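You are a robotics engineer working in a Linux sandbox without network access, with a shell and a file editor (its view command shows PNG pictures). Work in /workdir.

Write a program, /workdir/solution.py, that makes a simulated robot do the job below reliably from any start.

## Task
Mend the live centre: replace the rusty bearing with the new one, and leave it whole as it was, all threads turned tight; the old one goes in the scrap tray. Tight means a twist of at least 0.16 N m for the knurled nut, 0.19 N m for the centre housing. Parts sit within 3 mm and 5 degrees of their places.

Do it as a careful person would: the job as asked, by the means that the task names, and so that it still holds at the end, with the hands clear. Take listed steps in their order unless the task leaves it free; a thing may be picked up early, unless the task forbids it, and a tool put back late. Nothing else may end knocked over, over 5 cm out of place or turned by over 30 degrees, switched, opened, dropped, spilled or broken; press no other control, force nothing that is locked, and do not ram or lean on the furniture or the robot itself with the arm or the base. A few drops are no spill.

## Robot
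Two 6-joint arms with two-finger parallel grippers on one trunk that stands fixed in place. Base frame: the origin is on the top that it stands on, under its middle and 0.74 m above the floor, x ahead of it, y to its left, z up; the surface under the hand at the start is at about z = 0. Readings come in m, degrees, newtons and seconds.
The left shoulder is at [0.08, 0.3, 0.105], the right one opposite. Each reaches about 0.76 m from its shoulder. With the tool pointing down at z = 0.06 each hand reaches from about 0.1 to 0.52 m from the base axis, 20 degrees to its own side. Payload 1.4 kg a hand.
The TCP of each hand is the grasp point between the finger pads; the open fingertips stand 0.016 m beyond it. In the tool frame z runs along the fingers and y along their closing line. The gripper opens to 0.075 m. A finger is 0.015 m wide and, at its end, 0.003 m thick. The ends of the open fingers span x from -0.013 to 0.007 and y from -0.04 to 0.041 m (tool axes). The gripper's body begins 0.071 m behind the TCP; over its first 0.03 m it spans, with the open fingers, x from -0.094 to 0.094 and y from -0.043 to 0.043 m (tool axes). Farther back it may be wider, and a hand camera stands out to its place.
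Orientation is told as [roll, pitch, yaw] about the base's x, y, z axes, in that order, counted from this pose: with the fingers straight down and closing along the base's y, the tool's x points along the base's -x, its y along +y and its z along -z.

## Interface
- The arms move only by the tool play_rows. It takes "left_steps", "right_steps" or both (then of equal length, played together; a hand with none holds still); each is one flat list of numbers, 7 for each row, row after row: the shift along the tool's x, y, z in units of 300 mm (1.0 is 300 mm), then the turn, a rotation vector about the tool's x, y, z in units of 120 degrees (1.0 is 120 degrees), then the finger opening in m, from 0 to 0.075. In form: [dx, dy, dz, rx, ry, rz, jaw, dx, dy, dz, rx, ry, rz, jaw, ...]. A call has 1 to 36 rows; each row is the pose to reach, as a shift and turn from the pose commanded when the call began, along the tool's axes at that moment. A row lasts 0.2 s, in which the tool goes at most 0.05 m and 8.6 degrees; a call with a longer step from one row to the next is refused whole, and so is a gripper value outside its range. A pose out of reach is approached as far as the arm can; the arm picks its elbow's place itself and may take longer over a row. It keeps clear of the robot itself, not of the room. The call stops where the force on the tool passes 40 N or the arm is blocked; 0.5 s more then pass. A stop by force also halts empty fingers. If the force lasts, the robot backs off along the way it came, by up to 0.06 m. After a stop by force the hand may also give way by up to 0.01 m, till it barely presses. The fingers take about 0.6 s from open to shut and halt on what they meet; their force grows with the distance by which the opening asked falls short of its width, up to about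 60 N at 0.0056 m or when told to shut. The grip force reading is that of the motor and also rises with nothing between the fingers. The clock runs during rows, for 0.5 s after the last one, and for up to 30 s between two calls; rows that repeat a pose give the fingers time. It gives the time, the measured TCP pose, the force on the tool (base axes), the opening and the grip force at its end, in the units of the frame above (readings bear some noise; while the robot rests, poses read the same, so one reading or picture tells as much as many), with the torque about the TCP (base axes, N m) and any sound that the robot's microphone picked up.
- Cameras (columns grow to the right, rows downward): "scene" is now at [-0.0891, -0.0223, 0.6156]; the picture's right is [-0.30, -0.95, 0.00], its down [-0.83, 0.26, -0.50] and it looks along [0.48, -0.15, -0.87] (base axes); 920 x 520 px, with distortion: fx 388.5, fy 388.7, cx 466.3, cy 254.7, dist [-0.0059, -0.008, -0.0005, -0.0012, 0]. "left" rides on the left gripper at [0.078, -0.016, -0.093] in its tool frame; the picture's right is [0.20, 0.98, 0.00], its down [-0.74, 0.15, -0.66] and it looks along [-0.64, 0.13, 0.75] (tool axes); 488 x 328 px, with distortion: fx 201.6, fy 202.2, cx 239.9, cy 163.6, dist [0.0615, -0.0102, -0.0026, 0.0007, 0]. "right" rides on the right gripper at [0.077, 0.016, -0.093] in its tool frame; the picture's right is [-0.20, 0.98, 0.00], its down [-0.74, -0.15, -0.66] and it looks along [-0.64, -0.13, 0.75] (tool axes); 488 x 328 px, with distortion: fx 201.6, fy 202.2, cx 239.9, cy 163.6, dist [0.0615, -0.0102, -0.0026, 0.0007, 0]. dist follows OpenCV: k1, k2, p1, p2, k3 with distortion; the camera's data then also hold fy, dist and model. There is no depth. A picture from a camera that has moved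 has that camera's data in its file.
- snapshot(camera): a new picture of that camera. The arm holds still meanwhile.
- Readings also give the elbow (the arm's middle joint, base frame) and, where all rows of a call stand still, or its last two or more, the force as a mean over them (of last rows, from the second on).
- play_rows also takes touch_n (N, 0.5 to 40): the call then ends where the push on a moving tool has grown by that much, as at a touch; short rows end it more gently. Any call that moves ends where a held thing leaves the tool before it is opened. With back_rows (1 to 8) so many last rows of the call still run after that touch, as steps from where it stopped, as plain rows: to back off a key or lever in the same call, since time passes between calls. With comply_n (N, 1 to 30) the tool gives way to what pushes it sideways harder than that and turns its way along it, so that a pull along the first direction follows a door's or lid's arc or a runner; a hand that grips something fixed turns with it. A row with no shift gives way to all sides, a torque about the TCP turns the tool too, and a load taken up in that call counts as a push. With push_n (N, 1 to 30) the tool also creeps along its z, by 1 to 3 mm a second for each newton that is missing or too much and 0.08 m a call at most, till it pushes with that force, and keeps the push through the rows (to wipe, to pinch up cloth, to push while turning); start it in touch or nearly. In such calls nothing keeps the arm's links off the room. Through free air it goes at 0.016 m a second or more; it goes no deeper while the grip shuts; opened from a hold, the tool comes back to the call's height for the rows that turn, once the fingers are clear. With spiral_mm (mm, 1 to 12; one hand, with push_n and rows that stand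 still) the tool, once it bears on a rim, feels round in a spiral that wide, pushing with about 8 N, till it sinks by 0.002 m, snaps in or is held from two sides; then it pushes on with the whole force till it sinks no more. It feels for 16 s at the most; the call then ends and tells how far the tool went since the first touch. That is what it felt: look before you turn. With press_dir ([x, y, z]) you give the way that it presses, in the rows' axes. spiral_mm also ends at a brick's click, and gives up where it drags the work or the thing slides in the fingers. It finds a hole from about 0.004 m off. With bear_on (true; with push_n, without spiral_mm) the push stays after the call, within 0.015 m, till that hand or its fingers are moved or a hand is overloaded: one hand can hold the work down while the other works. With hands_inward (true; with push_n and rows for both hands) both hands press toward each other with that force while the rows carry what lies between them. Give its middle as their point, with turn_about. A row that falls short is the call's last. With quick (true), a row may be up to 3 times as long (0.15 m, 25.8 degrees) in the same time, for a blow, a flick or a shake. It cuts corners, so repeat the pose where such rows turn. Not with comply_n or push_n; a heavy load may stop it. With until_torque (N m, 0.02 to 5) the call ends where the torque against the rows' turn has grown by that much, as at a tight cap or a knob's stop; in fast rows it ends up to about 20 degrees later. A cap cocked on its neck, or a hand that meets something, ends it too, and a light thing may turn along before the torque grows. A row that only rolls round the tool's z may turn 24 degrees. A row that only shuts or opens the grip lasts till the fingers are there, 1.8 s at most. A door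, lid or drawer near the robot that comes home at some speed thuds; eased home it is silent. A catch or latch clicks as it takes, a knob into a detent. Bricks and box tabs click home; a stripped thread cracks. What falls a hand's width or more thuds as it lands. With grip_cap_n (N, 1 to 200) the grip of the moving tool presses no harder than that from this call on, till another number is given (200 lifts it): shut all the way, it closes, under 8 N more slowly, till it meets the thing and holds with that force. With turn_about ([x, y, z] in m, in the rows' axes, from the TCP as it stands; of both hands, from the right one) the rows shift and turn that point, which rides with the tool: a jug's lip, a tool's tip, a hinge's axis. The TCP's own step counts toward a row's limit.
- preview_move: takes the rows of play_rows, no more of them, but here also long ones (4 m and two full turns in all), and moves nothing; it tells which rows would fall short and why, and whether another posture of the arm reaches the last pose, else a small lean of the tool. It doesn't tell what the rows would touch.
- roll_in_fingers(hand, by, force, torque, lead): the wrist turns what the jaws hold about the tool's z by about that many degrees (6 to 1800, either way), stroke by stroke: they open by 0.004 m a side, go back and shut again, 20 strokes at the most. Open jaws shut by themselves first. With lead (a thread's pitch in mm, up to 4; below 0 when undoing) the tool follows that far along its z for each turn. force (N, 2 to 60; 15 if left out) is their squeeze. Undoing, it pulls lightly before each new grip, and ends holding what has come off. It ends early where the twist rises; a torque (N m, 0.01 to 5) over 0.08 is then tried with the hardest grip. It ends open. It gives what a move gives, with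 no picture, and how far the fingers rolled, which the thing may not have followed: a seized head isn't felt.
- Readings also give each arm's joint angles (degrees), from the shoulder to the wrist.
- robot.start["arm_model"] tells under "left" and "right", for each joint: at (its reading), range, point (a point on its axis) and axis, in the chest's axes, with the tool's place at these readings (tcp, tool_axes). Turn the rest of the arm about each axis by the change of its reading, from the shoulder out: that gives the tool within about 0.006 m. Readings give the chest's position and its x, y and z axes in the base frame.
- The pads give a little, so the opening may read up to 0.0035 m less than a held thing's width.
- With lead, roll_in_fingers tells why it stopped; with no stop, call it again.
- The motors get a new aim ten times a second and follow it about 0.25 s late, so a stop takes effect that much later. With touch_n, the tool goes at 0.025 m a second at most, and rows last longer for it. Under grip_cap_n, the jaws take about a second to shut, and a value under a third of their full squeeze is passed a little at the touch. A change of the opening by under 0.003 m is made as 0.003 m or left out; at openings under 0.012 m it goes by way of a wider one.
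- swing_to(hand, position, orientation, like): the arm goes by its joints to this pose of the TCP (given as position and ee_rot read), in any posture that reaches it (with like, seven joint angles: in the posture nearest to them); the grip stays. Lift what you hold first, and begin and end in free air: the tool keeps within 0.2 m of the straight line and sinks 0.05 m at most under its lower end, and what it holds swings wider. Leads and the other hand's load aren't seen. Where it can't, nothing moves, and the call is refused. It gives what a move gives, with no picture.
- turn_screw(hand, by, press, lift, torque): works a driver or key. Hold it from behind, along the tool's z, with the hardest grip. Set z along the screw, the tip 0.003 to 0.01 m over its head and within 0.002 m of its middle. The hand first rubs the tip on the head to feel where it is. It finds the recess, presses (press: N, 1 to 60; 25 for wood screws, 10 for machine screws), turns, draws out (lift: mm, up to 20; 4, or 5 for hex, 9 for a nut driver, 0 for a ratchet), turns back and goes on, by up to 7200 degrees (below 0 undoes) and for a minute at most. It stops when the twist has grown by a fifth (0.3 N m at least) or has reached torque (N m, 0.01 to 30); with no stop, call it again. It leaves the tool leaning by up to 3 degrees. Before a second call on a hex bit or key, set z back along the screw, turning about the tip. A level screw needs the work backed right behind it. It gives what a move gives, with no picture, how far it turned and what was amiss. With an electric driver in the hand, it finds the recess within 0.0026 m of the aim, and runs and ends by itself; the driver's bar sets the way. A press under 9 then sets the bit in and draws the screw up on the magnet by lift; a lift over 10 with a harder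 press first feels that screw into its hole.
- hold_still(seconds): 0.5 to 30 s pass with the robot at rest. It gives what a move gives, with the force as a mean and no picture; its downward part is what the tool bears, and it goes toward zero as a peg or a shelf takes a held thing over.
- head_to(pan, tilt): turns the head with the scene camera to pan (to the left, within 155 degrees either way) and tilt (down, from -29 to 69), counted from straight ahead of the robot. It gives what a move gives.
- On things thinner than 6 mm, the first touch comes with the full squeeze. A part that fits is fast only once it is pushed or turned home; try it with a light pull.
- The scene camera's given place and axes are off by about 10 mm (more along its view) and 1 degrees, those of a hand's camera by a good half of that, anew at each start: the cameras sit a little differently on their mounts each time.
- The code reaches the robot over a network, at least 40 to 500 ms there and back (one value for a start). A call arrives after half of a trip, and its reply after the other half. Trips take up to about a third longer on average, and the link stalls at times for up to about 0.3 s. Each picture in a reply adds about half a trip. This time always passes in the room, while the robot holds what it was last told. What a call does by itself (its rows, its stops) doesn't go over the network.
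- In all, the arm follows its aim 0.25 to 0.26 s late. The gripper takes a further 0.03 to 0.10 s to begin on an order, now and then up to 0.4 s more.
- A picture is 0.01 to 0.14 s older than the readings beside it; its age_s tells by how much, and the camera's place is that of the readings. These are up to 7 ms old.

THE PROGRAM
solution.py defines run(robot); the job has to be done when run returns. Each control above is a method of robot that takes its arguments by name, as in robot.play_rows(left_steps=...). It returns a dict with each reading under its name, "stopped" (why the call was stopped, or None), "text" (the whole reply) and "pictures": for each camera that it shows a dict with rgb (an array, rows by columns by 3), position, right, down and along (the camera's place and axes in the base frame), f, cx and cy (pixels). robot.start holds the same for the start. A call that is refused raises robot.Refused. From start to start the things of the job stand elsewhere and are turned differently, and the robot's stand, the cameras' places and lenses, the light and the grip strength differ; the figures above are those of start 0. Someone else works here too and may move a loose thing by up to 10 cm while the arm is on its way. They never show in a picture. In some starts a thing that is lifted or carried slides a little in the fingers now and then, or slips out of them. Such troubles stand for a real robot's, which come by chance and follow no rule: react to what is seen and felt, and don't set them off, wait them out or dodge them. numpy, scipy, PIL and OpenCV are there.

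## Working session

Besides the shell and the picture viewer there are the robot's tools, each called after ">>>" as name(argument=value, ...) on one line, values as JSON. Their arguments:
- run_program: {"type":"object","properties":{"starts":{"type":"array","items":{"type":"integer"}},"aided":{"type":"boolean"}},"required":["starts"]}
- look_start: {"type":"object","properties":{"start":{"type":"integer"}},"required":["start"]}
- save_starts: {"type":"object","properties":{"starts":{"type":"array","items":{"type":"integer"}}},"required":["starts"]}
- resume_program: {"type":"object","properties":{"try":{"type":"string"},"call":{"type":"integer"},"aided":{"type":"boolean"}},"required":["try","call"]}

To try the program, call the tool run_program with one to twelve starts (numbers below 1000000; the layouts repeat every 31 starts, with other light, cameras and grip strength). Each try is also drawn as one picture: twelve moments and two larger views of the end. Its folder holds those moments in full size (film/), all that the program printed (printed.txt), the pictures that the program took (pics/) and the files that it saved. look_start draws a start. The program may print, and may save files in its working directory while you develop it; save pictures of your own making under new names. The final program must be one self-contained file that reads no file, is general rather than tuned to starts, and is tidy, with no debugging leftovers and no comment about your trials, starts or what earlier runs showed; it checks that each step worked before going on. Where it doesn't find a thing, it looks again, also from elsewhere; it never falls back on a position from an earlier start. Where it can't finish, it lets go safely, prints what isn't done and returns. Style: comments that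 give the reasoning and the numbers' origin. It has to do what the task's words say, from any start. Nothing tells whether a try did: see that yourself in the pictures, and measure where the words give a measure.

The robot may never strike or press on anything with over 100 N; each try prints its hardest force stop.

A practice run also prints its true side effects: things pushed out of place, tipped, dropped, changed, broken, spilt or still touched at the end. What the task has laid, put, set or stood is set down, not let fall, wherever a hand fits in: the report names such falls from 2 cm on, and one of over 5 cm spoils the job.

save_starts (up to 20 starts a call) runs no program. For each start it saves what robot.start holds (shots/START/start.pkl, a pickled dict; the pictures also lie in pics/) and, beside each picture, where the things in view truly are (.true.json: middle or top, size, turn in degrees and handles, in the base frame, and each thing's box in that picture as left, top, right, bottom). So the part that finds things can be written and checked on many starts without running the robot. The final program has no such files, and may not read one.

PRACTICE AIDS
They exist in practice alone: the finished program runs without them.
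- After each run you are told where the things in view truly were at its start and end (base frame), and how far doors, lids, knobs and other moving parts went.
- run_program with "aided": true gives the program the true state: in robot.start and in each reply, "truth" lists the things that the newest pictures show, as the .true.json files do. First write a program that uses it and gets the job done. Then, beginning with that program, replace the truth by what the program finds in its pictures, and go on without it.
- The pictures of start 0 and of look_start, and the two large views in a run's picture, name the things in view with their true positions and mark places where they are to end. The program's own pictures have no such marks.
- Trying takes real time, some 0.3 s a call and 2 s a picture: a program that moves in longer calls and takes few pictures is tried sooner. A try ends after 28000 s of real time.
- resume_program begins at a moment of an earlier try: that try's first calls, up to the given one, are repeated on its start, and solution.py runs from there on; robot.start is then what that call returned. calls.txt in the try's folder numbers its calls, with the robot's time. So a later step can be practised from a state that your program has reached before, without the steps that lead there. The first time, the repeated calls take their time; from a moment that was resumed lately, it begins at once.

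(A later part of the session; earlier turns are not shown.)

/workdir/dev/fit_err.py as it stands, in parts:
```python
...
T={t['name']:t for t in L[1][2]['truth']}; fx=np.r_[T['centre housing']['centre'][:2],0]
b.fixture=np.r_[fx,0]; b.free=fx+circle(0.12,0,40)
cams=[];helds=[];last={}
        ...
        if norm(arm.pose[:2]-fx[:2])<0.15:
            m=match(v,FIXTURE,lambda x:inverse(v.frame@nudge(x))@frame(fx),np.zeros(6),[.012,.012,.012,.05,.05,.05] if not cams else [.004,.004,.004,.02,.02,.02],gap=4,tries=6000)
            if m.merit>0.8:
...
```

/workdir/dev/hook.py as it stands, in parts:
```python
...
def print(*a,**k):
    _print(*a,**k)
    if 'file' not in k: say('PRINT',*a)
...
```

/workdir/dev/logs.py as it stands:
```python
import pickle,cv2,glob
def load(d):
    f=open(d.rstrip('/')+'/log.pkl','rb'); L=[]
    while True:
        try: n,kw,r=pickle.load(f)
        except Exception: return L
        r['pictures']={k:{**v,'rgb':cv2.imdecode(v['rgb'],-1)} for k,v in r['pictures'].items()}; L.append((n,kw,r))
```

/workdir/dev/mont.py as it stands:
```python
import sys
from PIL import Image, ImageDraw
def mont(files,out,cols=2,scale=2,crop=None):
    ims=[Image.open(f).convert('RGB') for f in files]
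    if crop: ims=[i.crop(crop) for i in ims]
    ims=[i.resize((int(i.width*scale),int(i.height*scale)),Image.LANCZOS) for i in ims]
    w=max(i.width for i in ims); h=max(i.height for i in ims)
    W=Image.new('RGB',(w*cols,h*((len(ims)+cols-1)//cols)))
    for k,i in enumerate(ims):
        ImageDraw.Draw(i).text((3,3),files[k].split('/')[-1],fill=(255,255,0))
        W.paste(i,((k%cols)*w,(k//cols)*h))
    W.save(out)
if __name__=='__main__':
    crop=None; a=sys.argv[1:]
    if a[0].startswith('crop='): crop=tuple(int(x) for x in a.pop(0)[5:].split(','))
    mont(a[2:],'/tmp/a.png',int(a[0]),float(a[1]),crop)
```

```bash
cd /workdir; for s in 0 1 3 5 9 12 14 17 19 22 27 30; do tail -1 runs/024_start$s/out.txt; done; du -sh runs/024_start1; df -h /workdir | tail -1; for p in "0 right" "1 left" "3 left" "5 right" "9 right" "12 right" "14 left" "17 right" "19 right" "22 left" "27 right" "30 right"; do set -- $p; echo "== $1"; sed -i 's/fx=np.r_\[T\[.centre housing.\]\[.centre.\]\[:2\],0\]$/fx=np.r_[T["centre housing"]["centre"][:2],0]; FY=45 if sys.argv[1].endswith(("t19","t30")) else 0/; s/@frame(fx),np/@frame(fx,about(2,FY)),np/; s/^b.fixture=np.r_\[fx,0\]/b.fixture=np.r_[fx,FY]/' dev/fit_err.py; python3 dev/fit_err.py runs/024_start$1 $2 | tail -4; done
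```

```text
END sim 300.1 calls 150 real 469 cpu 9
END sim 649.3 calls 361 real 875 cpu 33
END sim 800.8 calls 385 real 1014 cpu 39
END sim 465.2 calls 247 real 644 cpu 13
END sim 508.6 calls 253 real 706 cpu 13
END sim 474.9 calls 269 real 718 cpu 18
END sim 315.6 calls 165 real 483 cpu 10
END sim 552.5 calls 280 real 744 cpu 21
END sim 450.1 calls 242 real 675 cpu 13
END sim 636.7 calls 301 real 812 cpu 27
END sim 424.9 calls 242 real 600 cpu 12
END sim 370.0 calls 181 real 582 cpu 12
91M	runs/024_start1
/dev/vda        252G  2.7G   79G   4% /
== 0
+shift [  0.07  -0.15  -0.79  -2.91   1.24   4.   -16.47  -1.62  -0.72  -0.    -0.01   0.  ] cam rms [0.61 1.64 0.63 0.46 0.87 0.53] held rms [1.45 1.63 1.95]
   sd [0.18 0.15 0.29 0.25 0.13 0.19 0.57 0.54 1.06 0.01 0.01 0.01]  err at start [ -5.69 -10.45   1.92]
+turn [ -0.23   0.26  -1.02  -2.84   0.21   3.73 -13.    -4.23  -1.16  -0.46  -1.05  -0.03] cam rms [0.79 1.23 0.7  0.46 0.77 0.28] held rms [0.85 0.93 1.33]
   sd [0.96 0.22 0.29 0.25 0.18 0.2  0.78 0.78 1.06 0.18 0.17 0.95]  err at start [ -3.1  -11.34   5.12]
== 1
+shift [-0.36 -0.4   0.85  2.29 -1.02 -0.16 13.   -0.92  2.66  0.01 -0.01 -0.  ] cam rms [0.86 1.83 2.27 0.88 0.95 0.63] held rms [0.62 0.57 0.92]
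   sd [0.08 0.07 0.16 0.17 0.04 0.08 0.26 0.22 0.7  0.01 0.01 0.01]  err at start [-0.4   0.58  3.12]
+turn [-0.28 -0.14  0.82  2.54 -0.78 -0.12 14.65 -0.13  1.75  0.28 -0.54 -0.03] cam rms [0.88 1.83 2.24 0.79 0.84 0.55] held rms [0.71 0.54 0.46]
   sd [0.95 0.11 0.16 0.18 0.09 0.08 0.36 0.31 0.71 0.09 0.1  0.95]  err at start [-0.72  0.37  3.73]
== 3
+shift [ 0.31  0.57  0.25  1.37 -0.15  3.77  2.49  0.05  0.34  0.   -0.    0.  ] cam rms [0.76 0.81 1.01 0.62 0.53 0.36] held rms [0.82 1.09 0.96]
   sd [0.16 0.16 0.33 0.31 0.11 0.19 0.88 0.74 1.3  0.01 0.01 0.01]  err at start [-3.94  5.27 -2.59]
+turn [ 0.18  1.2   0.41  1.28  0.8   3.7   7.95  1.    0.32 -0.16 -1.27  0.02] cam rms [0.66 0.82 1.   0.57 0.56 0.32] held rms [0.68 0.65 0.55]
   sd [0.96 0.66 0.33 0.31 0.2  0.19 1.29 1.19 1.32 0.55 0.35 0.95]  err at start [-1.29  3.06  0.69]
== 5
+shift [ 0.06 -0.54  0.29  0.66  0.11  1.32  3.   -0.87  1.59  0.   -0.    0.  ] cam rms [0.87 0.81 1.12 0.34 0.71 0.41] held rms [0.57 0.7  0.48]
   sd [0.12 0.12 0.21 0.23 0.11 0.14 0.39 0.4  0.96 0.01 0.01 0.01]  err at start [-1.18 -0.    3.19]
+turn [-0.09 -0.04  0.3   0.61 -0.15  1.2   4.17 -0.83  1.56  0.16 -0.61 -0.01] cam rms [0.82 0.96 1.   0.35 0.56 0.46] held rms [0.4  0.54 0.31]
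   sd [0.96 0.19 0.21 0.24 0.15 0.15 0.51 0.47 0.97 0.11 0.17 0.95]  err at start [-1.01 -0.28  3.75]
== 9
+shift [-0.34  0.33  0.36  1.52 -0.44  2.28  6.34 -2.06  2.35 -0.   -0.   -0.  ] cam rms [0.74 1.09 1.52 0.87 0.75 0.42] held rms [0.76 1.01 0.74]
   sd [0.12 0.12 0.3  0.3  0.1  0.13 0.62 0.47 1.25 0.01 0.01 0.01]  err at start [-1.18 -1.09  0.66]
+turn [-0.46  0.41  0.44  1.49 -0.96  2.09  7.93 -2.35  2.38 -0.12 -0.59 -0.05] cam rms [0.84 1.12 1.42 0.76 0.75 0.43] held rms [0.78 0.88 0.52]
   sd [0.96 0.34 0.3  0.3  0.16 0.14 0.78 0.61 1.26 0.26 0.22 0.95]  err at start [-1.   -0.77  3.34]
== 12
+shift [-0.95 -0.33 -0.49 -0.67 -1.69 -2.71 -8.13  0.77 -0.99 -0.01 -0.01 -0.  ] cam rms [1.26 1.45 1.52 1.31 1.03 0.91] held rms [0.94 1.34 0.77]
   sd [0.08 0.09 0.16 0.17 0.06 0.09 0.4  0.38 0.73 0.01 0.01 0.01]  err at start [-3.28 -0.52  1.79]
+turn [-0.94  0.17 -0.51 -0.74 -2.48 -2.88 -5.86 -0.65 -0.89 -0.24 -0.94 -0.1 ] cam rms [1.19 1.3  1.43 1.18 1.   1.13] held rms [1.25 0.86 0.42]
   sd [0.95 0.21 0.16 0.18 0.12 0.1  0.53 0.45 0.74 0.12 0.17 0.95]  err at start [-2.52  0.33  4.1 ]
== 14
+shift [ 0.16 -0.13  1.09  0.81 -0.22 -3.85  5.69  4.98  3.54  0.   -0.    0.  ] cam rms [0.6  0.83 1.34 0.4  0.62 0.35] held rms [0.96 1.01 0.68]
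   sd [0.15 0.15 0.32 0.33 0.11 0.16 0.68 0.68 1.39 0.01 0.01 0.01]  err at start [-1.87  4.83  0.75]
+turn [ 0.22  2.05  0.77  0.83  0.15 -3.71  7.87  3.52  2.78 -1.51 -1.31  0.02] cam rms [0.62 0.71 1.1  0.38 0.55 0.36] held rms [0.81 0.84 0.73]
   sd [0.96 0.71 0.34 0.33 0.18 0.16 0.88 1.04 1.42 0.55 0.32 0.95]  err at start [-0.79  5.56 -0.33]
== 17
+shift [ 0.42 -0.48  0.9   2.82  0.12  4.21 13.21 -3.54  0.13 -0.   -0.01  0.  ] cam rms [1.67 1.6  1.4  1.13 0.97 0.78] held rms [0.91 1.2  1.24]
   sd [0.1  0.1  0.18 0.2  0.08 0.12 0.33 0.35 0.82 0.01 0.01 0.01]  err at start [-2.53  0.85  1.41]
+turn [ 0.04 -0.14  0.77  3.04 -0.69  3.71 15.77 -4.33 -0.77 -0.3  -1.05  0.  ] cam rms [1.48 1.43 1.27 0.97 0.83 0.75] held rms [0.54 0.82 0.82]
   sd [0.95 0.17 0.18 0.21 0.12 0.13 0.45 0.41 0.84 0.12 0.13 0.95]  err at start [-2.5   1.17  4.09]
== 19
+shift [ 0.37  0.08  0.72 -0.9   1.15 -0.35 -1.85  1.28  5.45 -0.   -0.    0.  ] cam rms [0.74 0.66 0.85 0.59 0.77 0.65] held rms [0.77 0.92 0.84]
   sd [0.12 0.13 0.23 0.24 0.1  0.14 0.45 0.54 1.   0.01 0.01 0.01]  err at start [-0.88 -0.09  1.66]
+turn [ 0.09  0.67  0.73 -0.94  0.59 -0.64 -0.33  0.77  5.6  -0.08 -0.77  0.01] cam rms [0.63 0.65 1.13 0.54 0.58 0.48] held rms [0.63 0.76 0.42]
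   sd [0.96 0.27 0.23 0.24 0.15 0.16 0.61 0.6  1.   0.14 0.23 0.95]  err at start [-0.67 -0.66  2.99]
== 22
+shift [-0.93  0.16  0.04  0.15 -2.53  2.76 -0.4  -4.04  1.24  0.   -0.   -0.  ] cam rms [0.98 1.09 2.47 0.81 0.94 0.91] held rms [1.06 1.38 0.66]
   sd [0.1  0.09 0.14 0.16 0.05 0.11 0.45 0.36 0.64 0.01 0.01 0.01]  err at start [-1.01  1.44  0.65]
+turn [-0.68  0.9  -0.03  0.08 -1.93  2.94  1.29 -3.91  1.36 -0.29 -0.87 -0.08] cam rms [1.07 1.09 2.48 0.65 0.77 0.87] held rms [0.99 1.13 0.55]
   sd [0.95 0.2  0.14 0.16 0.12 0.11 0.53 0.48 0.64 0.14 0.15 0.95]  err at start [-0.4   1.33  1.7 ]
== 27
+shift [-0.49 -0.63  1.21  1.36 -1.36 -4.53  8.86 -0.34  3.44 -0.   -0.   -0.  ] cam rms [0.79 1.2  1.37 0.68 0.64 0.35] held rms [0.93 0.92 0.72]
   sd [0.12 0.12 0.24 0.26 0.1  0.14 0.49 0.45 1.09 0.01 0.01 0.01]  err at start [-2.06 -2.03  2.71]
+turn [-0.57 -0.74  1.26  1.36 -1.68 -4.69  9.57 -0.79  3.48 -0.26 -0.25 -0.06] cam rms [0.68 1.18 1.26 0.71 0.61 0.36] held rms [1.01 0.85 0.62]
   sd [0.96 0.25 0.25 0.26 0.16 0.15 0.62 0.5  1.09 0.16 0.19 0.95]  err at start [-2.12 -1.72  4.02]
== 30
+shift [ -0.21   0.17   0.37  -4.29  -1.19   0.85 -17.82  -0.12   3.81  -0.01  -0.01  -0.  ] cam rms [0.68 0.78 0.31 0.77 1.05 0.51] held rms [0.74 0.57 1.39]
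   sd [0.11 0.12 0.22 0.25 0.1  0.12 0.36 0.42 1.03 0.01 0.01 0.01]  err at start [-1.16  2.86 -1.3 ]
+turn [ -0.49   0.11   0.39  -4.38  -1.74   0.49 -16.87  -0.97   4.43  -0.43  -0.54  -0.05] cam rms [0.9  0.78 0.56 0.73 0.7  0.65] held rms [0.52 0.45 0.28]
   sd [0.96 0.23 0.22 0.25 0.14 0.13 0.43 0.47 1.04 0.15 0.15 0.95]  err at start [-1.04  2.17  2.75]
```

```bash
cd /workdir; for s in 5 1; do echo "=== $s"; awk '/=== new bearing/{f=1} f' runs/024_start$s/out.txt | cut -c1-200 | head -24; done; grep -h "loose\|spy" runs/024_start3/out.txt | head -8; ls runs/024_start5/views | tr '\n' ' '
```

```text
=== 5
=== new bearing: mount
  stance yaw_rel 0 tilt 0 room 50
    #148 t=335.0 play_ r n=17 p=[171.3, 42.5, 45.0] e=[0.3, -1.4, 72.3] F=[-1.6, -4.5, -1.6] Tz=-0.04 o=0.0531 g=0.0 
    #149 snapshot right
  loose new bearing [0.58: o0.58 c0.98 t0.60] [0.1826, 0.0463, -0.0087, -0.0] off [ 6.78  9.55 -8.8 ] tint [-0.28 -0.99 -0.12]
  stance yaw_rel 0 tilt 0 room 41
    #150 t=336.8 play_ r n=3 p=[176.0, 49.4, 37.4] e=[0.3, -0.8, 72.3] F=[-2.0, -3.5, -1.0] Tz=-0.04 o=0.0531 g=0.1 
    #151 snapshot right
  loose new bearing [0.64: o0.64 c0.97 t0.53] [0.1848, 0.0451, -0.0084, -0.0] off [ 2.2  -1.25  0.31] tint [-0.34 -1.06 -0.11]
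    #152 t=338.9 play_ r n=5 p=[177.5, 47.2, 17.2] e=[0.4, -0.8, 72.2] F=[0.4, 0.6, 3.2] Tz=-0.05 o=0.0529 g=0.1 
    #153 t=340.2 play_ r n=3 p=[178.3, 47.4, 17.2] e=[0.2, -0.6, 72.1] F=[-2.9, -5.6, 0.6] Tz=-0.01 o=0.0529 g=0.0 
    #154 t=341.5 play_ r n=3 p=[178.3, 47.1, 16.9] e=[0.2, -0.6, 72.1] F=[-2.6, 0.1, 6.4] Tz=0.05 o=0.0529 g=0.1 
    #155 t=343.2 play_ r n=5 p=[178.1, 47.2, 16.4] e=[0.2, -0.6, 72.1] F=[-2.4, 3.0, 16.2] Tz=0.05 o=0.0529 g=0.1 
  touch: over 11.8 depth 5 side [-1.42 -0.43]
PRINT New bearing: a finger came down on something; trying again.
    #156 t=344.9 play_ r n=5 p=[178.8, 46.6, 49.6] e=[0.2, 0.2, 72.1] F=[-0.9, 0.3, -1.1] Tz=-0.01 o=0.0531 g=0.1 
=== new bearing: mount
  stance yaw_rel 0 tilt 0 room 42
    #157 t=346.3 play_ r n=3 p=[180.4, 48.9, 32.1] e=[0.4, -0.6, 71.4] F=[-0.8, 0.5, 1.0] Tz=0.01 o=0.0531 g=0.1 
    #158 snapshot right
  loose new bearing [0.58: o0.58 c0.95 t0.50] [0.1847, 0.0468, -0.0095, -0.0] off [-0.13  1.77 -1.17] tint [-0.34 -1.04 -0.11]
    #159 t=348.4 play_ r n=5 p=[178.3, 48.5, 17.0] e=[0.2, -0.4, 71.7] F=[1.1, 0.5, 9.7] Tz=0.01 o=0.0531 g=0.1 
    #160 t=349.7 play_ r n=3 p=[180.3, 47.8, 17.1] e=[0.2, -0.3, 71.5] F=[-1.2, 0.2, 9.1] Tz=-0.02 o=0.0531 g=0.0 
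    #161 t=351.1 play_ r n=3 p=[178.3, 48.6, 16.7] e=[0.3, -0.3, 71.6] F=[-0.2, 1.7, 10.3] Tz=0.09 o=0.0531 g=0.1 
=== 1
=== new bearing: mount
  stance yaw_rel 95 tilt 0 room 21
    #153 t=328.8 play_ l n=13 p=[228.4, 268.2, 46.1] e=[-2.6, 0.9, 87.3] F=[-0.6, 0.7, 0.7] Tz=0.02 o=0.0536 g=0.1 
    #154 snapshot left
  loose new bearing [0.47: o0.47 c0.86 t0.55] [0.2191, 0.2981, -0.0072, -0.0] off [-6.28 19.78 -7.04] tint [-0.45 -0.94 -0.13]
PRINT Looking for the new bearing.
    #155 snapshot left
  spy new bearing [0.53: o0.53 c0.83 t0.59] [0.2193, 0.2997, -0.009, 0.0] tint [-0.44 -0.92 -0.12]
  stance yaw_rel -75 tilt 20 room 26
    #156 t=333.1 play_ l n=13 p=[219.3, 297.4, 34.6] e=[1.6, -21.7, -75.6] F=[0.5, 1.4, 1.5] Tz=0.04 o=0.0536 g=0.0 
    #157 snapshot left
  loose new bearing [0.00: o0.64 c0.71 t0.00] [0.2218, 0.3174, -0.019, -0.0] off [ 2.5  17.63 -9.98] tint [-0.17  0.71  0.22]
PRINT Looking for the new bearing.
    #158 snapshot left
  spy new bearing [0.58: o0.58 c0.41 t0.75] [0.2265, 0.2763, -0.0021, -0.0] tint [-0.08 -0.59 -0.12]
  stance yaw_rel 95 tilt 0 room 21
    #159 t=337.6 play_ l n=14 p=[230.3, 266.0, 45.8] e=[-3.1, 1.0, 86.5] F=[1.9, 0.6, 1.2] Tz=-0.05 o=0.0536 g=0.0 
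    #160 snapshot left
  loose new bearing [0.47: o0.47 c0.90 t0.59] [0.2194, 0.2989, -0.0089, -0.0] off [-7.16 22.59 -6.78] tint [-0.4  -0.92 -0.13]
PRINT Looking for the new bearing.
    #161 snapshot left
  spy new bearing [0.36: o0.36 c0.82 t0.60] [0.2192, 0.2976, -0.0073, -0.0] tint [-0.39 -0.9  -0.13]
    #162 t=341.7 play_ l n=11 p=[269.5, 257.6, 417.3] e=[-6.5, -67.8, -4.3] F=[-1.1, -1.5, -2.8] Tz=0.04 o=0.0416 g=0.1 
    #163 t=342.9 head_ r n=0 p=[273.9, -294.4, 421.8] e=[-1.6, -67.7, 3.4] F=[0.1, 0.0, -0.3] Tz=-0.01 o=0.04 g=0.1 
  spy new bearing [0.92: o0.92 c0.94 t0.84] [0.205, 0.1995, 0.0002, 0.0] tint [ 0.13 -0.59 -0.1 ]
  loose rusty bearing [0.31: o1.00 c0.97 t0.16] [0.1842, -0.0826, -0.0014, 0.0] off [ 6.03  5.5  -2.68] tint [-0.92  0.09 -0.1 ]
  spy rusty bearing [0.32: o0.97 c0.96 t0.16] [0.1843, -0.0826, -0.0014, 0.0] tint [-0.93  0.1  -0.1 ]
  spy rusty bearing [0.94: o0.94 c0.90 t0.52] [0.1797, -0.0859, -0.0003, 0.0] tint [-0.6   0.32 -0.11]
  loose rusty bearing [0.29: o0.97 c0.98 t0.14] [0.1841, -0.0828, -0.0004, 0.0] off [ 4.38  3.1  -0.09] tint [-0.83  0.07 -0.09]
  spy rusty bearing [0.29: o0.97 c0.97 t0.14] [0.1841, -0.0828, -0.0005, 0.0] tint [-0.84  0.07 -0.09]
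  spy rusty bearing [0.92: o0.92 c0.90 t0.52] [0.1797, -0.0859, -0.0003, -0.0] tint [-0.61  0.32 -0.1 ]
  loose rusty bearing [0.30: o1.00 c0.97 t0.15] [0.1841, -0.083, -0.0003, -0.0] off [ 4.32  2.93 -0.05] tint [-0.84  0.08 -0.1 ]
v000_head.jpg v006_head.jpg v008_right.jpg v011_right.jpg v033_right.jpg v040_right.jpg v055_right.jpg v061_right.jpg v068_right.jpg v076_right.jpg v083_right.jpg v089_right.jpg v096_right.jpg v103_right.jpg v110_right.jpg v116_right.jpg v122_right.jpg v130_right.jpg v136_right.jpg v142_right.jpg v149_right.jpg v151_right.jpg v158_right.jpg v165_right.jpg v172_right.jpg v179_right.jpg v186_right.jpg v187_right.jpg v190_head.jpg v192_right.jpg v193_right.jpg v195_right.jpg v202_right.jpg v209_right.jpg v216_right.jpg v223_right.jpg v230_right.jpg v237_right.jpg v238_right.jpg v240_right.jpg 
```

```bash
cd /workdir; python3 dev/mont.py crop=330,130,650,370 3 1.3 runs/024_start5/views/v149_right.jpg runs/024_start5/views/v151_right.jpg runs/024_start1/views/v154_left.jpg runs/024_start5/views/v061_right.jpg runs/024_start5/views/v076_right.jpg runs/024_start5/views/v089_right.jpg runs/024_start5/views/v103_right.jpg runs/024_start5/views/v116_right.jpg runs/024_start5/views/v130_right.jpg; cat dev/viz.py
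```

```text
import cv2, numpy as np
def draw(v,k=1,crop=None,only=None):
    im=cv2.resize(v.rgb.clip(0,255).astype(np.uint8),None,fx=k,fy=k,interpolation=cv2.INTER_CUBIC)
    D=getattr(v,'drawn',[]); D=D if only is None else [D[i] for i in only]
    for at,ok in D:
        for a,o in zip(np.round(((at+0.5)*k-0.5)*16).astype(np.int32),ok): cv2.circle(im,(int(a[0]),int(a[1])),int(16*max(0.8,k/3)),(0,255,0) if o else (255,0,255),-1,cv2.LINE_AA,4)
    return im if crop is None else im[int(crop[1]*k):int(crop[3]*k),int(crop[0]*k):int(crop[2]*k)]
def grid(ims,cols):
    h=max(i.shape[0] for i in ims); w=max(i.shape[1] for i in ims); W=np.zeros((h*((len(ims)+cols-1)//cols),w*cols,3),np.uint8)
    for k,i in enumerate(ims): W[(k//cols)*h:(k//cols)*h+i.shape[0],(k%cols)*w:(k%cols)*w+i.shape[1]]=i
    return W
def save(im,p='/tmp/a.png'): cv2.imwrite(p,im[:,:,::-1])
```

View /tmp/a.png

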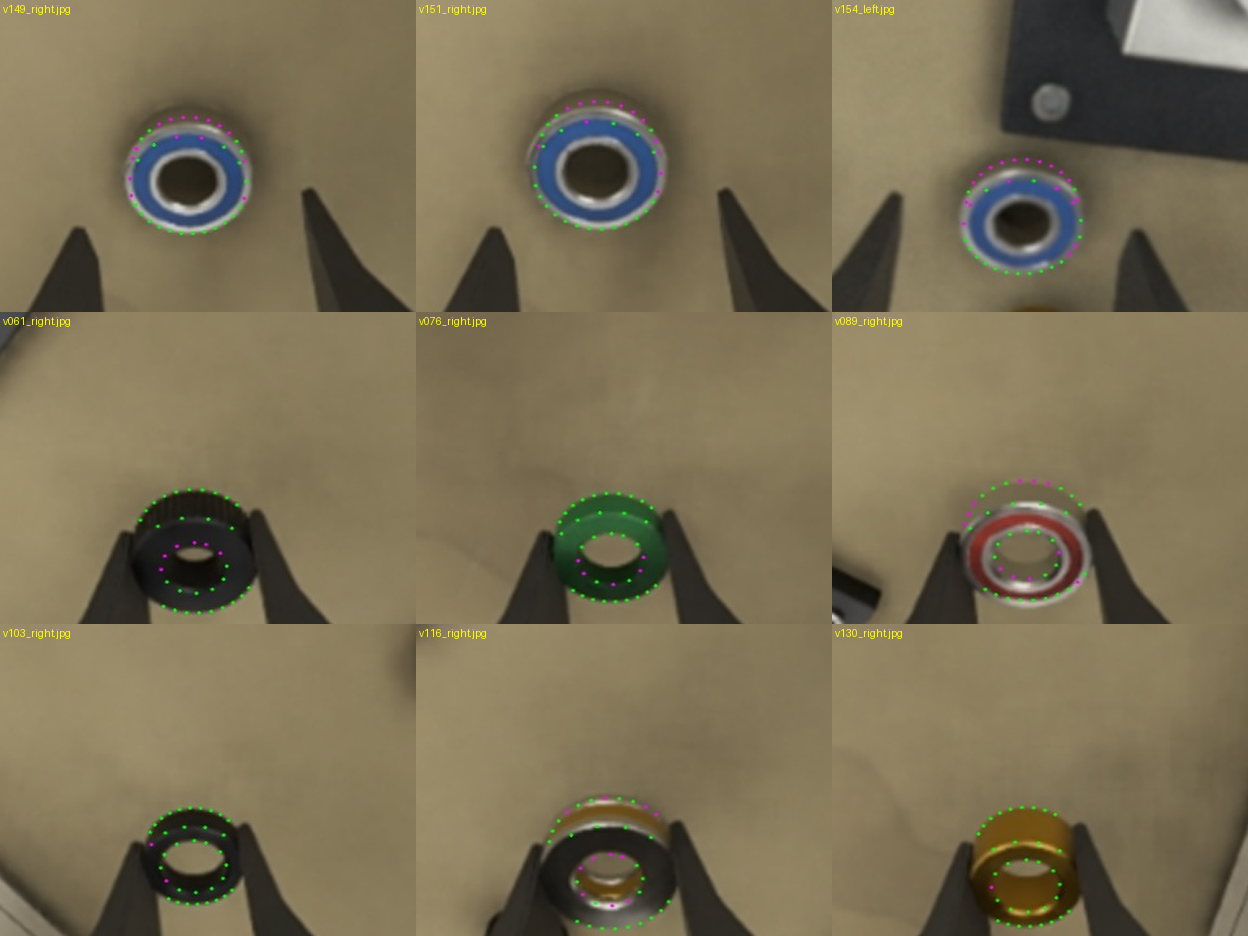

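```bash
cd /workdir; for s in 0 12 14 17; do echo "=== $s"; grep -n -B5 -A3 "lost it in turning" runs/024_start$s/out.txt | cut -c1-330 | head -12; done; for s in 0 14 30; do echo "=== $s";  grep -n -m1 -B8 -A2 "stopped on its way" runs/024_start$s/out.txt | cut -c1-330; done
```

```text
=== 0
38-    #14 t=31.8 play_ r n=17 p=[149.8, -173.4, 155.6] e=[2.3, -12.9, 121.3] F=[1.8, -0.5, -0.2] Tz=-0.12 o=0.0229 g=60.0 
39-        T centre housing [0.14, -0.16, 0.126] tilt 0 z [0.047, 0.204]
40-  stroke turned 0.96 twist 0.12 lag [-0.17  0.6  -1.05 -0.06 -2.95 -1.95]
41-    #15 t=34.5 play_ r n=17 p=[142.3, -174.7, 156.5] e=[-4.7, -12.1, 10.1] F=[-0.8, -1.4, 0.5] Tz=-0.1 o=0.0231 g=60.0 ['stopped in row 9 (right hand): the force on the tool passed its limit at 40 N (the readings are from after the stop); the commanded pose is now the measured one']
42-  stroke turned 1.28 twist 0.1 lag [0. 0. 0. 0. 0. 0.]
43:PRINT Centre housing: the fingers lost it in turning; trying again.
44-    #16 t=35.9 play_ r n=3 p=[143.4, -173.1, 157.4] e=[-2.6, -12.9, 12.6] F=[-0.5, 1.9, 0.8] Tz=-0.06 o=0.055 g=0.0 
45-    #17 t=37.7 play_ r n=6 p=[143.3, -173.4, 228.7] e=[11.7, -25.2, 7.5] F=[1.3, -1.0, -1.8] Tz=0.04 o=0.055 g=0.1 
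46-=== centre housing: park
=== 12
31-  fixture [1.00: o1.00 c1.00 t0.87] [0.9635, -1.3197, 0.1854, -0.4203, -1.8774, -1.122] shift [ 0.86 -2.87 -4.98  0.25 -0.45]
32-  mounted centre housing [0.88: o0.88 c0.84 t0.67] [0.1898, -0.1609, 0.0488, -0.0] tint [-1.16 -0.08 -0.02]
33-  swing (np.int64(134), np.int64(-75), np.int64(75), 8)
34-    #12 t=20.4 play_ r n=16 p=[194.2, -169.3, 154.1] e=[-1.2, -6.0, 39.4] F=[0.6, -0.2, 3.4] Tz=0.01 o=0.0346 g=0.7 ['stopped in row 1 (right hand): the held thing left the tool; the commanded pose is now the measured one']
35-  stroke turned 0.40 twist 0.01 lag [0. 0. 0. 0. 0. 0.]
36:PRINT Centre housing: the fingers lost it in turning; trying again.
37-    #13 t=21.9 play_ r n=3 p=[194.0, -168.8, 154.4] e=[-1.5, -6.1, 39.4] F=[-0.2, -0.8, 0.1] Tz=0.07 o=0.0547 g=0.1 
38-    #14 t=23.7 play_ r n=6 p=[195.1, -167.9, 229.9] e=[-0.5, -19.3, 39.1] F=[0.3, -1.6, -2.0] Tz=0.04 o=0.0547 g=0.1 
39-=== centre housing: park
=== 14
31-  fixture [1.00: o1.00 c1.00 t0.78] [2.0045, -0.2031, 0.2654, 1.8815, -0.2983, -2.0389] shift [ 0.48 -0.67 -3.29 -0.18  0.05]
32-  mounted centre housing [0.72: o0.72 c0.78 t0.79] [0.1911, 0.0906, 0.0475, 0.0] tint [-0.95 -0.1  -0.02]
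33-  swing (np.int64(245), np.int64(-120), np.int64(125), 0)
34-    #12 t=20.1 play_ l n=22 p=[188.6, 79.6, 155.7] e=[1.4, -0.3, -106.3] F=[0.3, 0.9, -0.1] Tz=-0.03 o=0.0381 g=0.1 ['stopped in row 4 (left hand): the held thing left the tool; the commanded pose is now the measured one']
35-  stroke turned 0.67 twist 0.03 lag [0. 0. 0. 0. 0. 0.]
36:PRINT Centre housing: the fingers lost it in turning; trying again.
37-    #13 t=21.4 play_ l n=3 p=[189.6, 80.4, 155.6] e=[1.2, -0.3, -106.2] F=[-1.8, 2.4, -2.1] Tz=0.03 o=0.0554 g=0.0 
38-    #14 t=23.2 play_ l n=6 p=[187.9, 80.4, 236.3] e=[10.8, -12.3, -107.4] F=[-1.3, -0.6, -2.0] Tz=0.02 o=0.0554 g=0.0 
39-=== centre housing: park
=== 17
31-  fixture [1.00: o1.00 c0.99 t0.85] [-2.9597, 0.7067, 0.1237, 2.9074, 0.1339, 0.5668] shift [-0.83 -4.19 -2.93  0.15 -1.28]
32-  mounted centre housing [0.59: o0.59 c0.70 t0.75] [0.1403, -0.1608, 0.0467, -0.0] tint [-0.95 -0.05 -0.03]
33-  swing (np.int64(160), np.int64(-80), np.int64(80), 0)
34-    #12 t=24.4 play_ r n=17 p=[139.0, -150.1, 158.8] e=[2.5, -2.3, 14.7] F=[0.8, 1.9, 0.8] Tz=0.01 o=0.0379 g=0.0 ['stopped in row 4 (right hand): the held thing left the tool; the commanded pose is now the measured one']
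35-  stroke turned 0.43 twist 0.01 lag [0. 0. 0. 0. 0. 0.]
36:PRINT Centre housing: the fingers lost it in turning; trying again.
37-    #13 t=26.0 play_ r n=3 p=[139.2, -149.9, 157.8] e=[2.1, -2.1, 14.2] F=[-0.5, -0.9, -1.0] Tz=0.04 o=0.0545 g=0.1 
38-    #14 t=28.0 play_ r n=6 p=[137.5, -153.4, 241.6] e=[16.3, -18.4, 12.5] F=[-0.7, 1.1, -1.8] Tz=-0.06 o=0.0545 g=0.0 
39-=== centre housing: park
=== 0
256-        T black distance ring [0.14, -0.16, 0.102] tilt 0 z [0.098, 0.106]
257-    #113 t=264.0 play_ r n=4 p=[145.3, -171.3, 159.6] e=[1.2, 1.2, 54.0] F=[0.4, -0.1, -2.2] Tz=0.05 o=0.0229 g=18.2 
258-        T black distance ring [0.138, -0.157, 0.145] tilt 3 z [0.14, 0.15]
259-=== distance ring: park
260-  stance yaw_rel 35 tilt -0 room 31
261-    #114 t=266.5 play_ r n=12 p=[-47.9, -125.9, 194.0] e=[-0.9, -8.3, 131.0] F=[-1.6, -0.3, 1.2] Tz=-0.01 o=0.0229 g=17.4 ["right hand out of reach, approached as far as the arm can: row 8 (row 8: the arm would meet the robot's body; short by 0.034 m and 11.0 degrees)"]
262-        T black distance ring [-0.077, -0.113, 0.178] tilt 11 z [0.17, 0.185]
263-    #115 t=267.3 swing r n=0 p=[-47.9, -125.8, 194.0] e=[-0.9, -8.4, 131.8] F=[0.7, 0.2, 0.0] Tz=0.03 o=0.0229 g=16.8 
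264:PRINT Distance ring: the arm was stopped on its way; trying again.
265-    #116 t=268.2 play_ r n=2 p=[-47.8, -125.9, 194.0] e=[-0.7, -8.4, 131.7] F=[-0.5, -0.5, -0.8] Tz=-0.03 o=0.0229 g=17.6 
266-=== distance ring: park
=== 14
291-    #135 t=276.1 play_ l n=5 p=[189.6, 77.6, 89.4] e=[-0.2, -1.7, -62.4] F=[-0.2, -0.2, -2.4] Tz=0.04 o=0.0249 g=20.1 
292-        T brass sleeve [0.19, 0.09, 0.077] tilt 0 z [0.07, 0.084]
293-    #136 t=277.8 play_ l n=6 p=[190.9, 76.4, 159.9] e=[-0.4, -2.2, -61.6] F=[-0.1, 2.6, -2.7] Tz=-0.03 o=0.0249 g=20.0 
294-        T brass sleeve [0.19, 0.087, 0.148] tilt 1 z [0.141, 0.155]
295-=== brass spacer: park
296-  stance yaw_rel -100 tilt 0 room 29
297-    #137 t=281.1 play_ l n=12 p=[39.3, 161.1, 69.6] e=[-3.4, -1.1, 164.0] F=[-4.9, 4.1, 29.4] Tz=0.24 o=0.0252 g=20.0 
298-        T brass sleeve [0.053, 0.177, 0.059] tilt 5 z [0.05, 0.068]
299:PRINT Brass spacer: the arm was stopped on its way; trying again.
300-    #138 t=282.0 play_ l n=2 p=[37.9, 161.4, 76.0] e=[2.2, -0.3, 163.7] F=[2.1, -1.3, 5.3] Tz=-0.02 o=0.0249 g=19.7 
301-        T brass sleeve [0.053, 0.177, 0.061] tilt 1 z [0.054, 0.069]
=== 30
346-  stance yaw_rel 105 tilt -10 room 25
347-    #153 t=335.7 play_ r n=19 p=[81.0, -147.7, 51.9] e=[5.9, 11.8, -165.8] F=[-0.1, 0.4, 1.7] Tz=0.0 o=0.0528 g=0.0 ["right hand out of reach, approached as far as the arm can: row 18 (row 18: the arm would meet the robot's body; short by 0.004 m and 0.0 degrees)"]
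348-    #154 t=336.6 swing r n=0 p=[80.2, -144.9, 51.7] e=[5.4, 11.8, -165.3] F=[-0.5, 0.0, 0.4] Tz=0.04 o=0.0528 g=0.0 
349-    #155 snapshot right
350-  loose new bearing [0.75: o0.75 c0.62 t0.46] [0.0739, -0.1444, -0.0139, -0.0] off [  7.38  -7.58 -13.8 ] tint [ 0.41 -1.02 -0.08]
351-  stance yaw_rel 100 tilt -10 room 19
352-    #156 t=337.8 play_ r n=3 p=[80.3, -144.9, 51.8] e=[5.4, 11.8, -165.3] F=[0.2, -0.3, -0.8] Tz=-0.01 o=0.0528 g=0.0 ["right hand out of reach, approached as far as the arm can: row 1 (row 1: the arm would meet the robot's body; short by 0.02 m and 5.0 degrees)"]
353-    #157 t=338.6 swing r n=0 p=[79.8, -144.6, 51.7] e=[5.3, 11.8, -165.2] F=[-0.1, 0.2, -0.2] Tz=0.02 o=0.0528 g=0.0 
354:PRINT New bearing: the arm was stopped on its way; trying again.
355-    #158 t=339.6 play_ r n=2 p=[79.4, -143.9, 65.7] e=[3.4, 11.6, -165.9] F=[1.2, 1.1, -2.3] Tz=0.04 o=0.0528 g=0.0 
356-=== new bearing: mount
```

```bash
cd /workdir; for s in 9 22 30; do echo "=== $s"; awk '/=== rusty bearing: scrap/{c++} c>=2' runs/024_start$s/out.txt | cut -c1-200 | awk '/=== new/{exit} 1'; done; grep -h "held est" runs/024_start*/out.txt | awk '{print $NF}' | sort -n | uniq -c
```

```text
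=== 9
=== rusty bearing: scrap
  stance yaw_rel -30 tilt 0 room 33
    #146 t=346.1 play_ r n=12 p=[208.7, -393.4, 127.2] e=[0.4, -1.8, -59.8] F=[-0.2, 1.0, 1.3] Tz=0.0 o=0.034 g=18.6 
        T rusty bearing [0.212, -0.387, 0.117] tilt 1 z [0.111, 0.123]
    #147 snapshot right
  tray [0.89: o0.89 c0.61 t0.87] [0.187, -0.3951, -0.0011, 91.9669]
    #148 t=349.3 play_ r n=7 p=[193.0, -395.3, 29.4] e=[0.6, -1.7, -60.1] F=[0.9, 0.5, 1.2] Tz=-0.05 o=0.034 g=19.2 
        T rusty bearing [0.198, -0.389, 0.019] tilt 1 z [0.013, 0.025]
    #149 t=351.0 play_ r n=4 p=[190.6, -394.8, 19.2] e=[0.0, -1.1, -60.1] F=[0.6, 0.8, 10.7] Tz=-0.03 o=0.034 g=18.6 
        T rusty bearing [0.196, -0.387, 0.01] tilt 1 z [0.004, 0.015]
  touch: over -0.5 depth 5 side [-2.71  2.36]
    #150 t=352.7 play_ r n=3 p=[192.4, -393.7, 20.7] e=[1.2, -1.7, -60.1] F=[2.9, -1.1, 1.3] Tz=-0.03 o=0.049 g=0.2 
        T rusty bearing [0.191, -0.39, 0.01] tilt 0 z [0.004, 0.015]
        T scrap tray [0.195, -0.393, 0.013] tilt 0 z [0.0, 0.025]
    #151 t=354.2 play_ r n=3 p=[192.0, -391.9, 55.6] e=[0.8, -2.1, -60.0] F=[-0.5, -0.6, -2.5] Tz=0.04 o=0.049 g=0.0 
=== 22
=== rusty bearing: scrap
  stance yaw_rel 110 tilt -10 room 43
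    #145 t=356.8 play_ l n=10 p=[208.4, -139.3, 128.4] e=[-0.2, 11.9, 41.6] F=[-1.7, 3.3, -2.7] Tz=-0.03 o=0.0333 g=16.7 
        T rusty bearing [0.207, -0.142, 0.109] tilt 9 z [0.1, 0.119]
    #146 snapshot left
  tray [0.89: o0.89 c0.73 t0.81] [0.191, -0.1421, 0.0033, 91.8802]
    #147 t=360.0 play_ l n=7 p=[198.2, -137.5, 37.1] e=[2.2, 11.7, 42.4] F=[1.2, -1.0, 0.9] Tz=-0.02 o=0.0333 g=16.7 
        T rusty bearing [0.198, -0.138, 0.018] tilt 9 z [0.009, 0.027]
    #148 t=361.8 play_ l n=4 p=[196.7, -137.2, 29.0] e=[2.2, 11.8, 42.6] F=[1.4, 0.2, 4.6] Tz=-0.05 o=0.0333 g=17.1 
        T rusty bearing [0.197, -0.137, 0.01] tilt 3 z [0.004, 0.017]
    #149 t=363.1 play_ l n=2 p=[197.9, -137.1, 27.9] e=[1.9, 11.8, 42.4] F=[1.9, -1.1, 8.8] Tz=0.07 o=0.0333 g=16.8 
  touch: over -4.4 depth 9 side [-1.16  2.84]
    #150 t=364.7 play_ l n=3 p=[197.0, -136.2, 29.0] e=[1.6, 11.9, 42.2] F=[1.8, -3.3, 2.2] Tz=0.02 o=0.0493 g=0.0 
        T rusty bearing [0.2, -0.142, 0.01] tilt 0 z [0.004, 0.015]
        T scrap tray [0.204, -0.145, 0.013] tilt 0 z [0.0, 0.025]
    #151 t=366.2 play_ l n=3 p=[198.2, -136.8, 54.6] e=[2.0, 11.8, 42.3] F=[0.5, 0.8, -2.1] Tz=0.03 o=0.0493 g=0.0 
=== 30
=== rusty bearing: scrap
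  stance yaw_rel 0 tilt -0 room 58
    #144 t=321.3 play_ r n=10 p=[366.0, -333.6, 126.0] e=[-0.5, 4.5, -1.3] F=[0.2, 0.1, 0.2] Tz=-0.02 o=0.0338 g=17.2 
        T rusty bearing [0.364, -0.333, 0.114] tilt 0 z [0.109, 0.12]
    #145 snapshot right
  tray [0.66: o0.66 c0.83 t0.82] [0.3903, -0.2893, 0.0024, 136.1403]
  stance yaw_rel 0 tilt -0 room 62
    #146 t=323.2 play_ r n=3 p=[380.2, -312.5, 135.4] e=[-0.4, 3.0, 3.1] F=[-3.7, -1.6, -2.4] Tz=-0.03 o=0.0338 g=17.7 
        T rusty bearing [0.379, -0.312, 0.124] tilt 2 z [0.117, 0.13]
    #147 snapshot right
  tray [0.68: o0.68 c0.84 t0.83] [0.3876, -0.2868, 0.004, 136.7805]
    #148 t=325.8 play_ r n=7 p=[375.1, -310.0, 37.1] e=[-0.7, 4.1, 2.8] F=[0.3, -1.9, 1.0] Tz=0.01 o=0.0338 g=16.9 
        T rusty bearing [0.374, -0.309, 0.025] tilt 0 z [0.02, 0.031]
    #149 t=327.2 play_ r n=4 p=[372.6, -310.9, 21.4] e=[-0.3, 4.7, 2.8] F=[0.3, 0.7, 3.6] Tz=-0.07 o=0.0338 g=17.5 
        T rusty bearing [0.372, -0.31, 0.01] tilt 0 z [0.004, 0.015]
    #150 t=328.3 play_ r n=2 p=[372.9, -310.4, 21.5] e=[-0.6, 4.7, 3.2] F=[-2.6, 1.2, 5.9] Tz=-0.03 o=0.0338 g=17.5 
  touch: over -5.2 depth 9 side [-4.62  0.41]
    #151 t=329.8 play_ r n=3 p=[372.7, -309.7, 21.3] e=[-0.3, 4.7, 3.5] F=[-0.5, -1.2, 3.5] Tz=-0.04 o=0.0488 g=0.2 
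        T rusty bearing [0.372, -0.303, 0.01] tilt 0 z [0.004, 0.015]
        T scrap tray [0.382, -0.304, 0.013] tilt 0 z [0.0, 0.025]
    #152 t=331.0 play_ r n=3 p=[374.1, -310.3, 54.9] e=[-0.7, 4.8, 3.3] F=[-1.3, -0.5, -2.1] Tz=0.0 o=0.0488 g=0.0 
     30 0
     42 1
      8 2
      2 3
      1 4
      1 5
```

```bash
cd /workdir; cat dev/x4.py; ls dev; python3 - <<'EOF'
import sys; sys.path.insert(0,'dev')
from logs import load
for d,ks in (('runs/024_start14',(137,)),('runs/024_start0',(14,15))):
    L=load(d)
    for k in ks: print(L[k][2]['text'][:900])
print(L[0][2]['arm_model']['right']['range'])
EOF
ls runs/024_start0/film runs/024_start14/film
```

```text
import re
def run(robot):
    job=Job(robot); arm=job.arms[1]; arm.anchor(); rng=np.random.default_rng(1); D=[]
    M0=arm.chain.forward(arm.aim)
    for k in range(260):
        yaw,tilt,z=rng.uniform(-115,115),rng.choice([0,0,0,-30,-20,-10,10,20,35]),rng.choice([0.017,0.017,0.045,0.07,0.1,0.135,0.16]); b=rng.uniform(-10,10)
        P=np.array([np.r_[arm.base+r*about(2,b)[:2,0],z,b+yaw*f,tilt*f] for r,f in ((0.27,0),(0.26,1),(0.06,1))])
        rows=nudge_of(inverse(M0)@tool_frame(P)); rows=np.c_[rows[:,:3]/0.3,rows[:,3:]/np.radians(120),[0.05]*3]
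        t=robot.preview_move(right_steps=rows.ravel().tolist())['text']
        m=re.findall(r'row (\d+): ([^;]*); short by ([\d.]+) m',t); D.append((P[2],b,m))
    _pk.dump(D,open('pre.pkl','wb'))
__pycache__
arm3.py
build.py
dry.py
e1.py
e10.py
e2.py
e3.py
e4.py
e5.py
e6.py
e7.py
e8.py
e9.py
ed.py
fing.py
fit_err.py
fixcal.py
hook.py
kin.py
kin2.py
lib0.py
lib1.py
lib2.py
logs.py
m1.py
mont.py
src
vis0.py
vis1.py
viz.py
x1.py
x2.py
x3.py
x4.py
x5.py
clock: 281.1
left_position: [0.0393, 0.1611, 0.0696]
left_ee_rot: [-3.4, -1.1, 164.0]
left_contact_force: [-4.9, 4.1, 29.4]
left_ft_torque: [0.52, -0.12, 0.24]
left_opening: 0.0252
left_grip_force: 20.0
left_joint angles: [114.6, -25.9, 0.0, 137.0, 72.1, 88.4, -81.5]
left_elbow: [0.1, 0.3871, 0.3431]
right_position: [0.2718, -0.2942, 0.4129]
right_ee_rot: [-0.9, -65.9, 2.2]
right_contact_force: [0.0, -0.3, 0.6]
right_ft_torque: [0.01, -0.01, 0.04]
right_opening: 0.04
right_grip_force: 0.0
right_joint angles: [2.3, -30.7, 0.0, 74.2, 70.5, 91.0, 0.0]
right_elbow: [-0.055, -0.3049, 0.332]
left joints allow a turn about the tool's z of: [30.0, -70.0]
chest position: [0.0, -0.0, 0.1051]
chest axes: [[1.0, 0.0, 0.0], [0.0, 1.0, 0.0], [0.0, 0.0, 1.0]]
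head pan, tilt: [-0.1, 61.9]
clock: 31.8
left_position: [0.2738, 0.2939, 0.4169]
left_ee_rot: [-0.2, -66.4, -1.3]
left_contact_force: [-0.7, 0.0, -1.0]
left_ft_torque: [-0.01, 0.08, 0.03]
left_opening: 0.0399
left_grip_force: 0.1
left_joint angles: [1.9, -30.0, 0.0, 73.1, 70.5, 90.3, 0.2]
left_elbow: [-0.052, 0.304, 0.3339]
right_position: [0.1498, -0.1734, 0.1556]
right_ee_rot: [2.3, -12.9, 121.3]
right_contact_force: [1.8, -0.5, -0.2]
right_ft_torque: [-0.16, 0.3, -0.12]
right_opening: 0.0229
right_grip_force: 60.0
right_joint angles: [55.5, -23.8, 0.0, 115.0, 85.6, 77.3, -65.6]
right_elbow: [0.011, -0.3708, 0.3469]
right joints allow a turn about the tool's z of: [170.0, -40.0]
chest position: [-0.0002, -0.0, 0.1049]
chest axes: [[1.0, 0.0, 0.0], [0.0, 1.0, 0.0], [0.0, 0.0, 1.0]]
head pan, tilt: [-0.1, 62.0]
clock: 34.5
left_position: [0.2741, 0.2939, 0.4167]
left_ee_rot: [-0.2, -66.3, -1.2]
left_contact_force: [0.4, -0.8, 0.1]
left_ft_torque: [-0.01, 0.05, -0.01]
left_opening: 0.0399
left_grip_force: 0.0
left_joint angles: [1.9, -30.0, 0.0, 73.1, 70.5, 90.4, 0.3]
left_elbow: [-0.052, 0.304, 0.3339]
right_position: [0.1423, -0.1747, 0.1565]
right_ee_rot: [-4.7, -12.1, 10.1]
right_contact_force: [-0.8, -1.4, 0.5]
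right_ft_torque: [0.87, 0.0, -0.1]
right_opening: 0.0231
right_grip_force: 60.0
right_joint angles: [57.8, -23.8, 0.0, 115.0, 84.2, 102.1, 47.7]
right_elbow: [0.014, -0.3729, 0.3469]
right joints allow a turn about the tool's z of: [70.0, -150.0]
chest position: [-0.0002, -0.0, 0.1049]
chest axes: [[1.0, 0.0, 0.0], [0.0, 1.0, 0.0001], [0.0, -0.0001, 1.0]]
head pan, tilt: [-0.1, 62.0]
stops so far: 1, the hardest at 40 N
stopped in row 9 (right hand): the force on the tool passed its 
[[-148.0, 173.0], [-88.0, 118.0], [0.0, 0.0], [2.0, 175.0], [-88.0, 88.0], [2.0, 178.0], [-118.0, 118.0]]
runs/024_start0/film:
00_0s.png
01_17s.png
02_38s.png
03_63s.png
04_83s.png
05_103s.png
06_129s.png
07_157s.png
08_186s.png
09_219s.png
10_261s.png
11_300s.png

runs/024_start14/film:
00_0s.png
01_16s.png
02_39s.png
03_58s.png
04_77s.png
05_100s.png
06_125s.png
07_160s.png
08_189s.png
09_225s.png
10_281s.png
11_316s.png
```

```bash
cd /workdir; python3 dev/mont.py 2 0.8 runs/024_start14/film/10_281s.png runs/024_start0/film/02_38s.png; python3 -c "
import cv2; print(cv2.imread('runs/024_start14/film/10_281s.png').shape)"
```

```text
(400, 640, 3)
```

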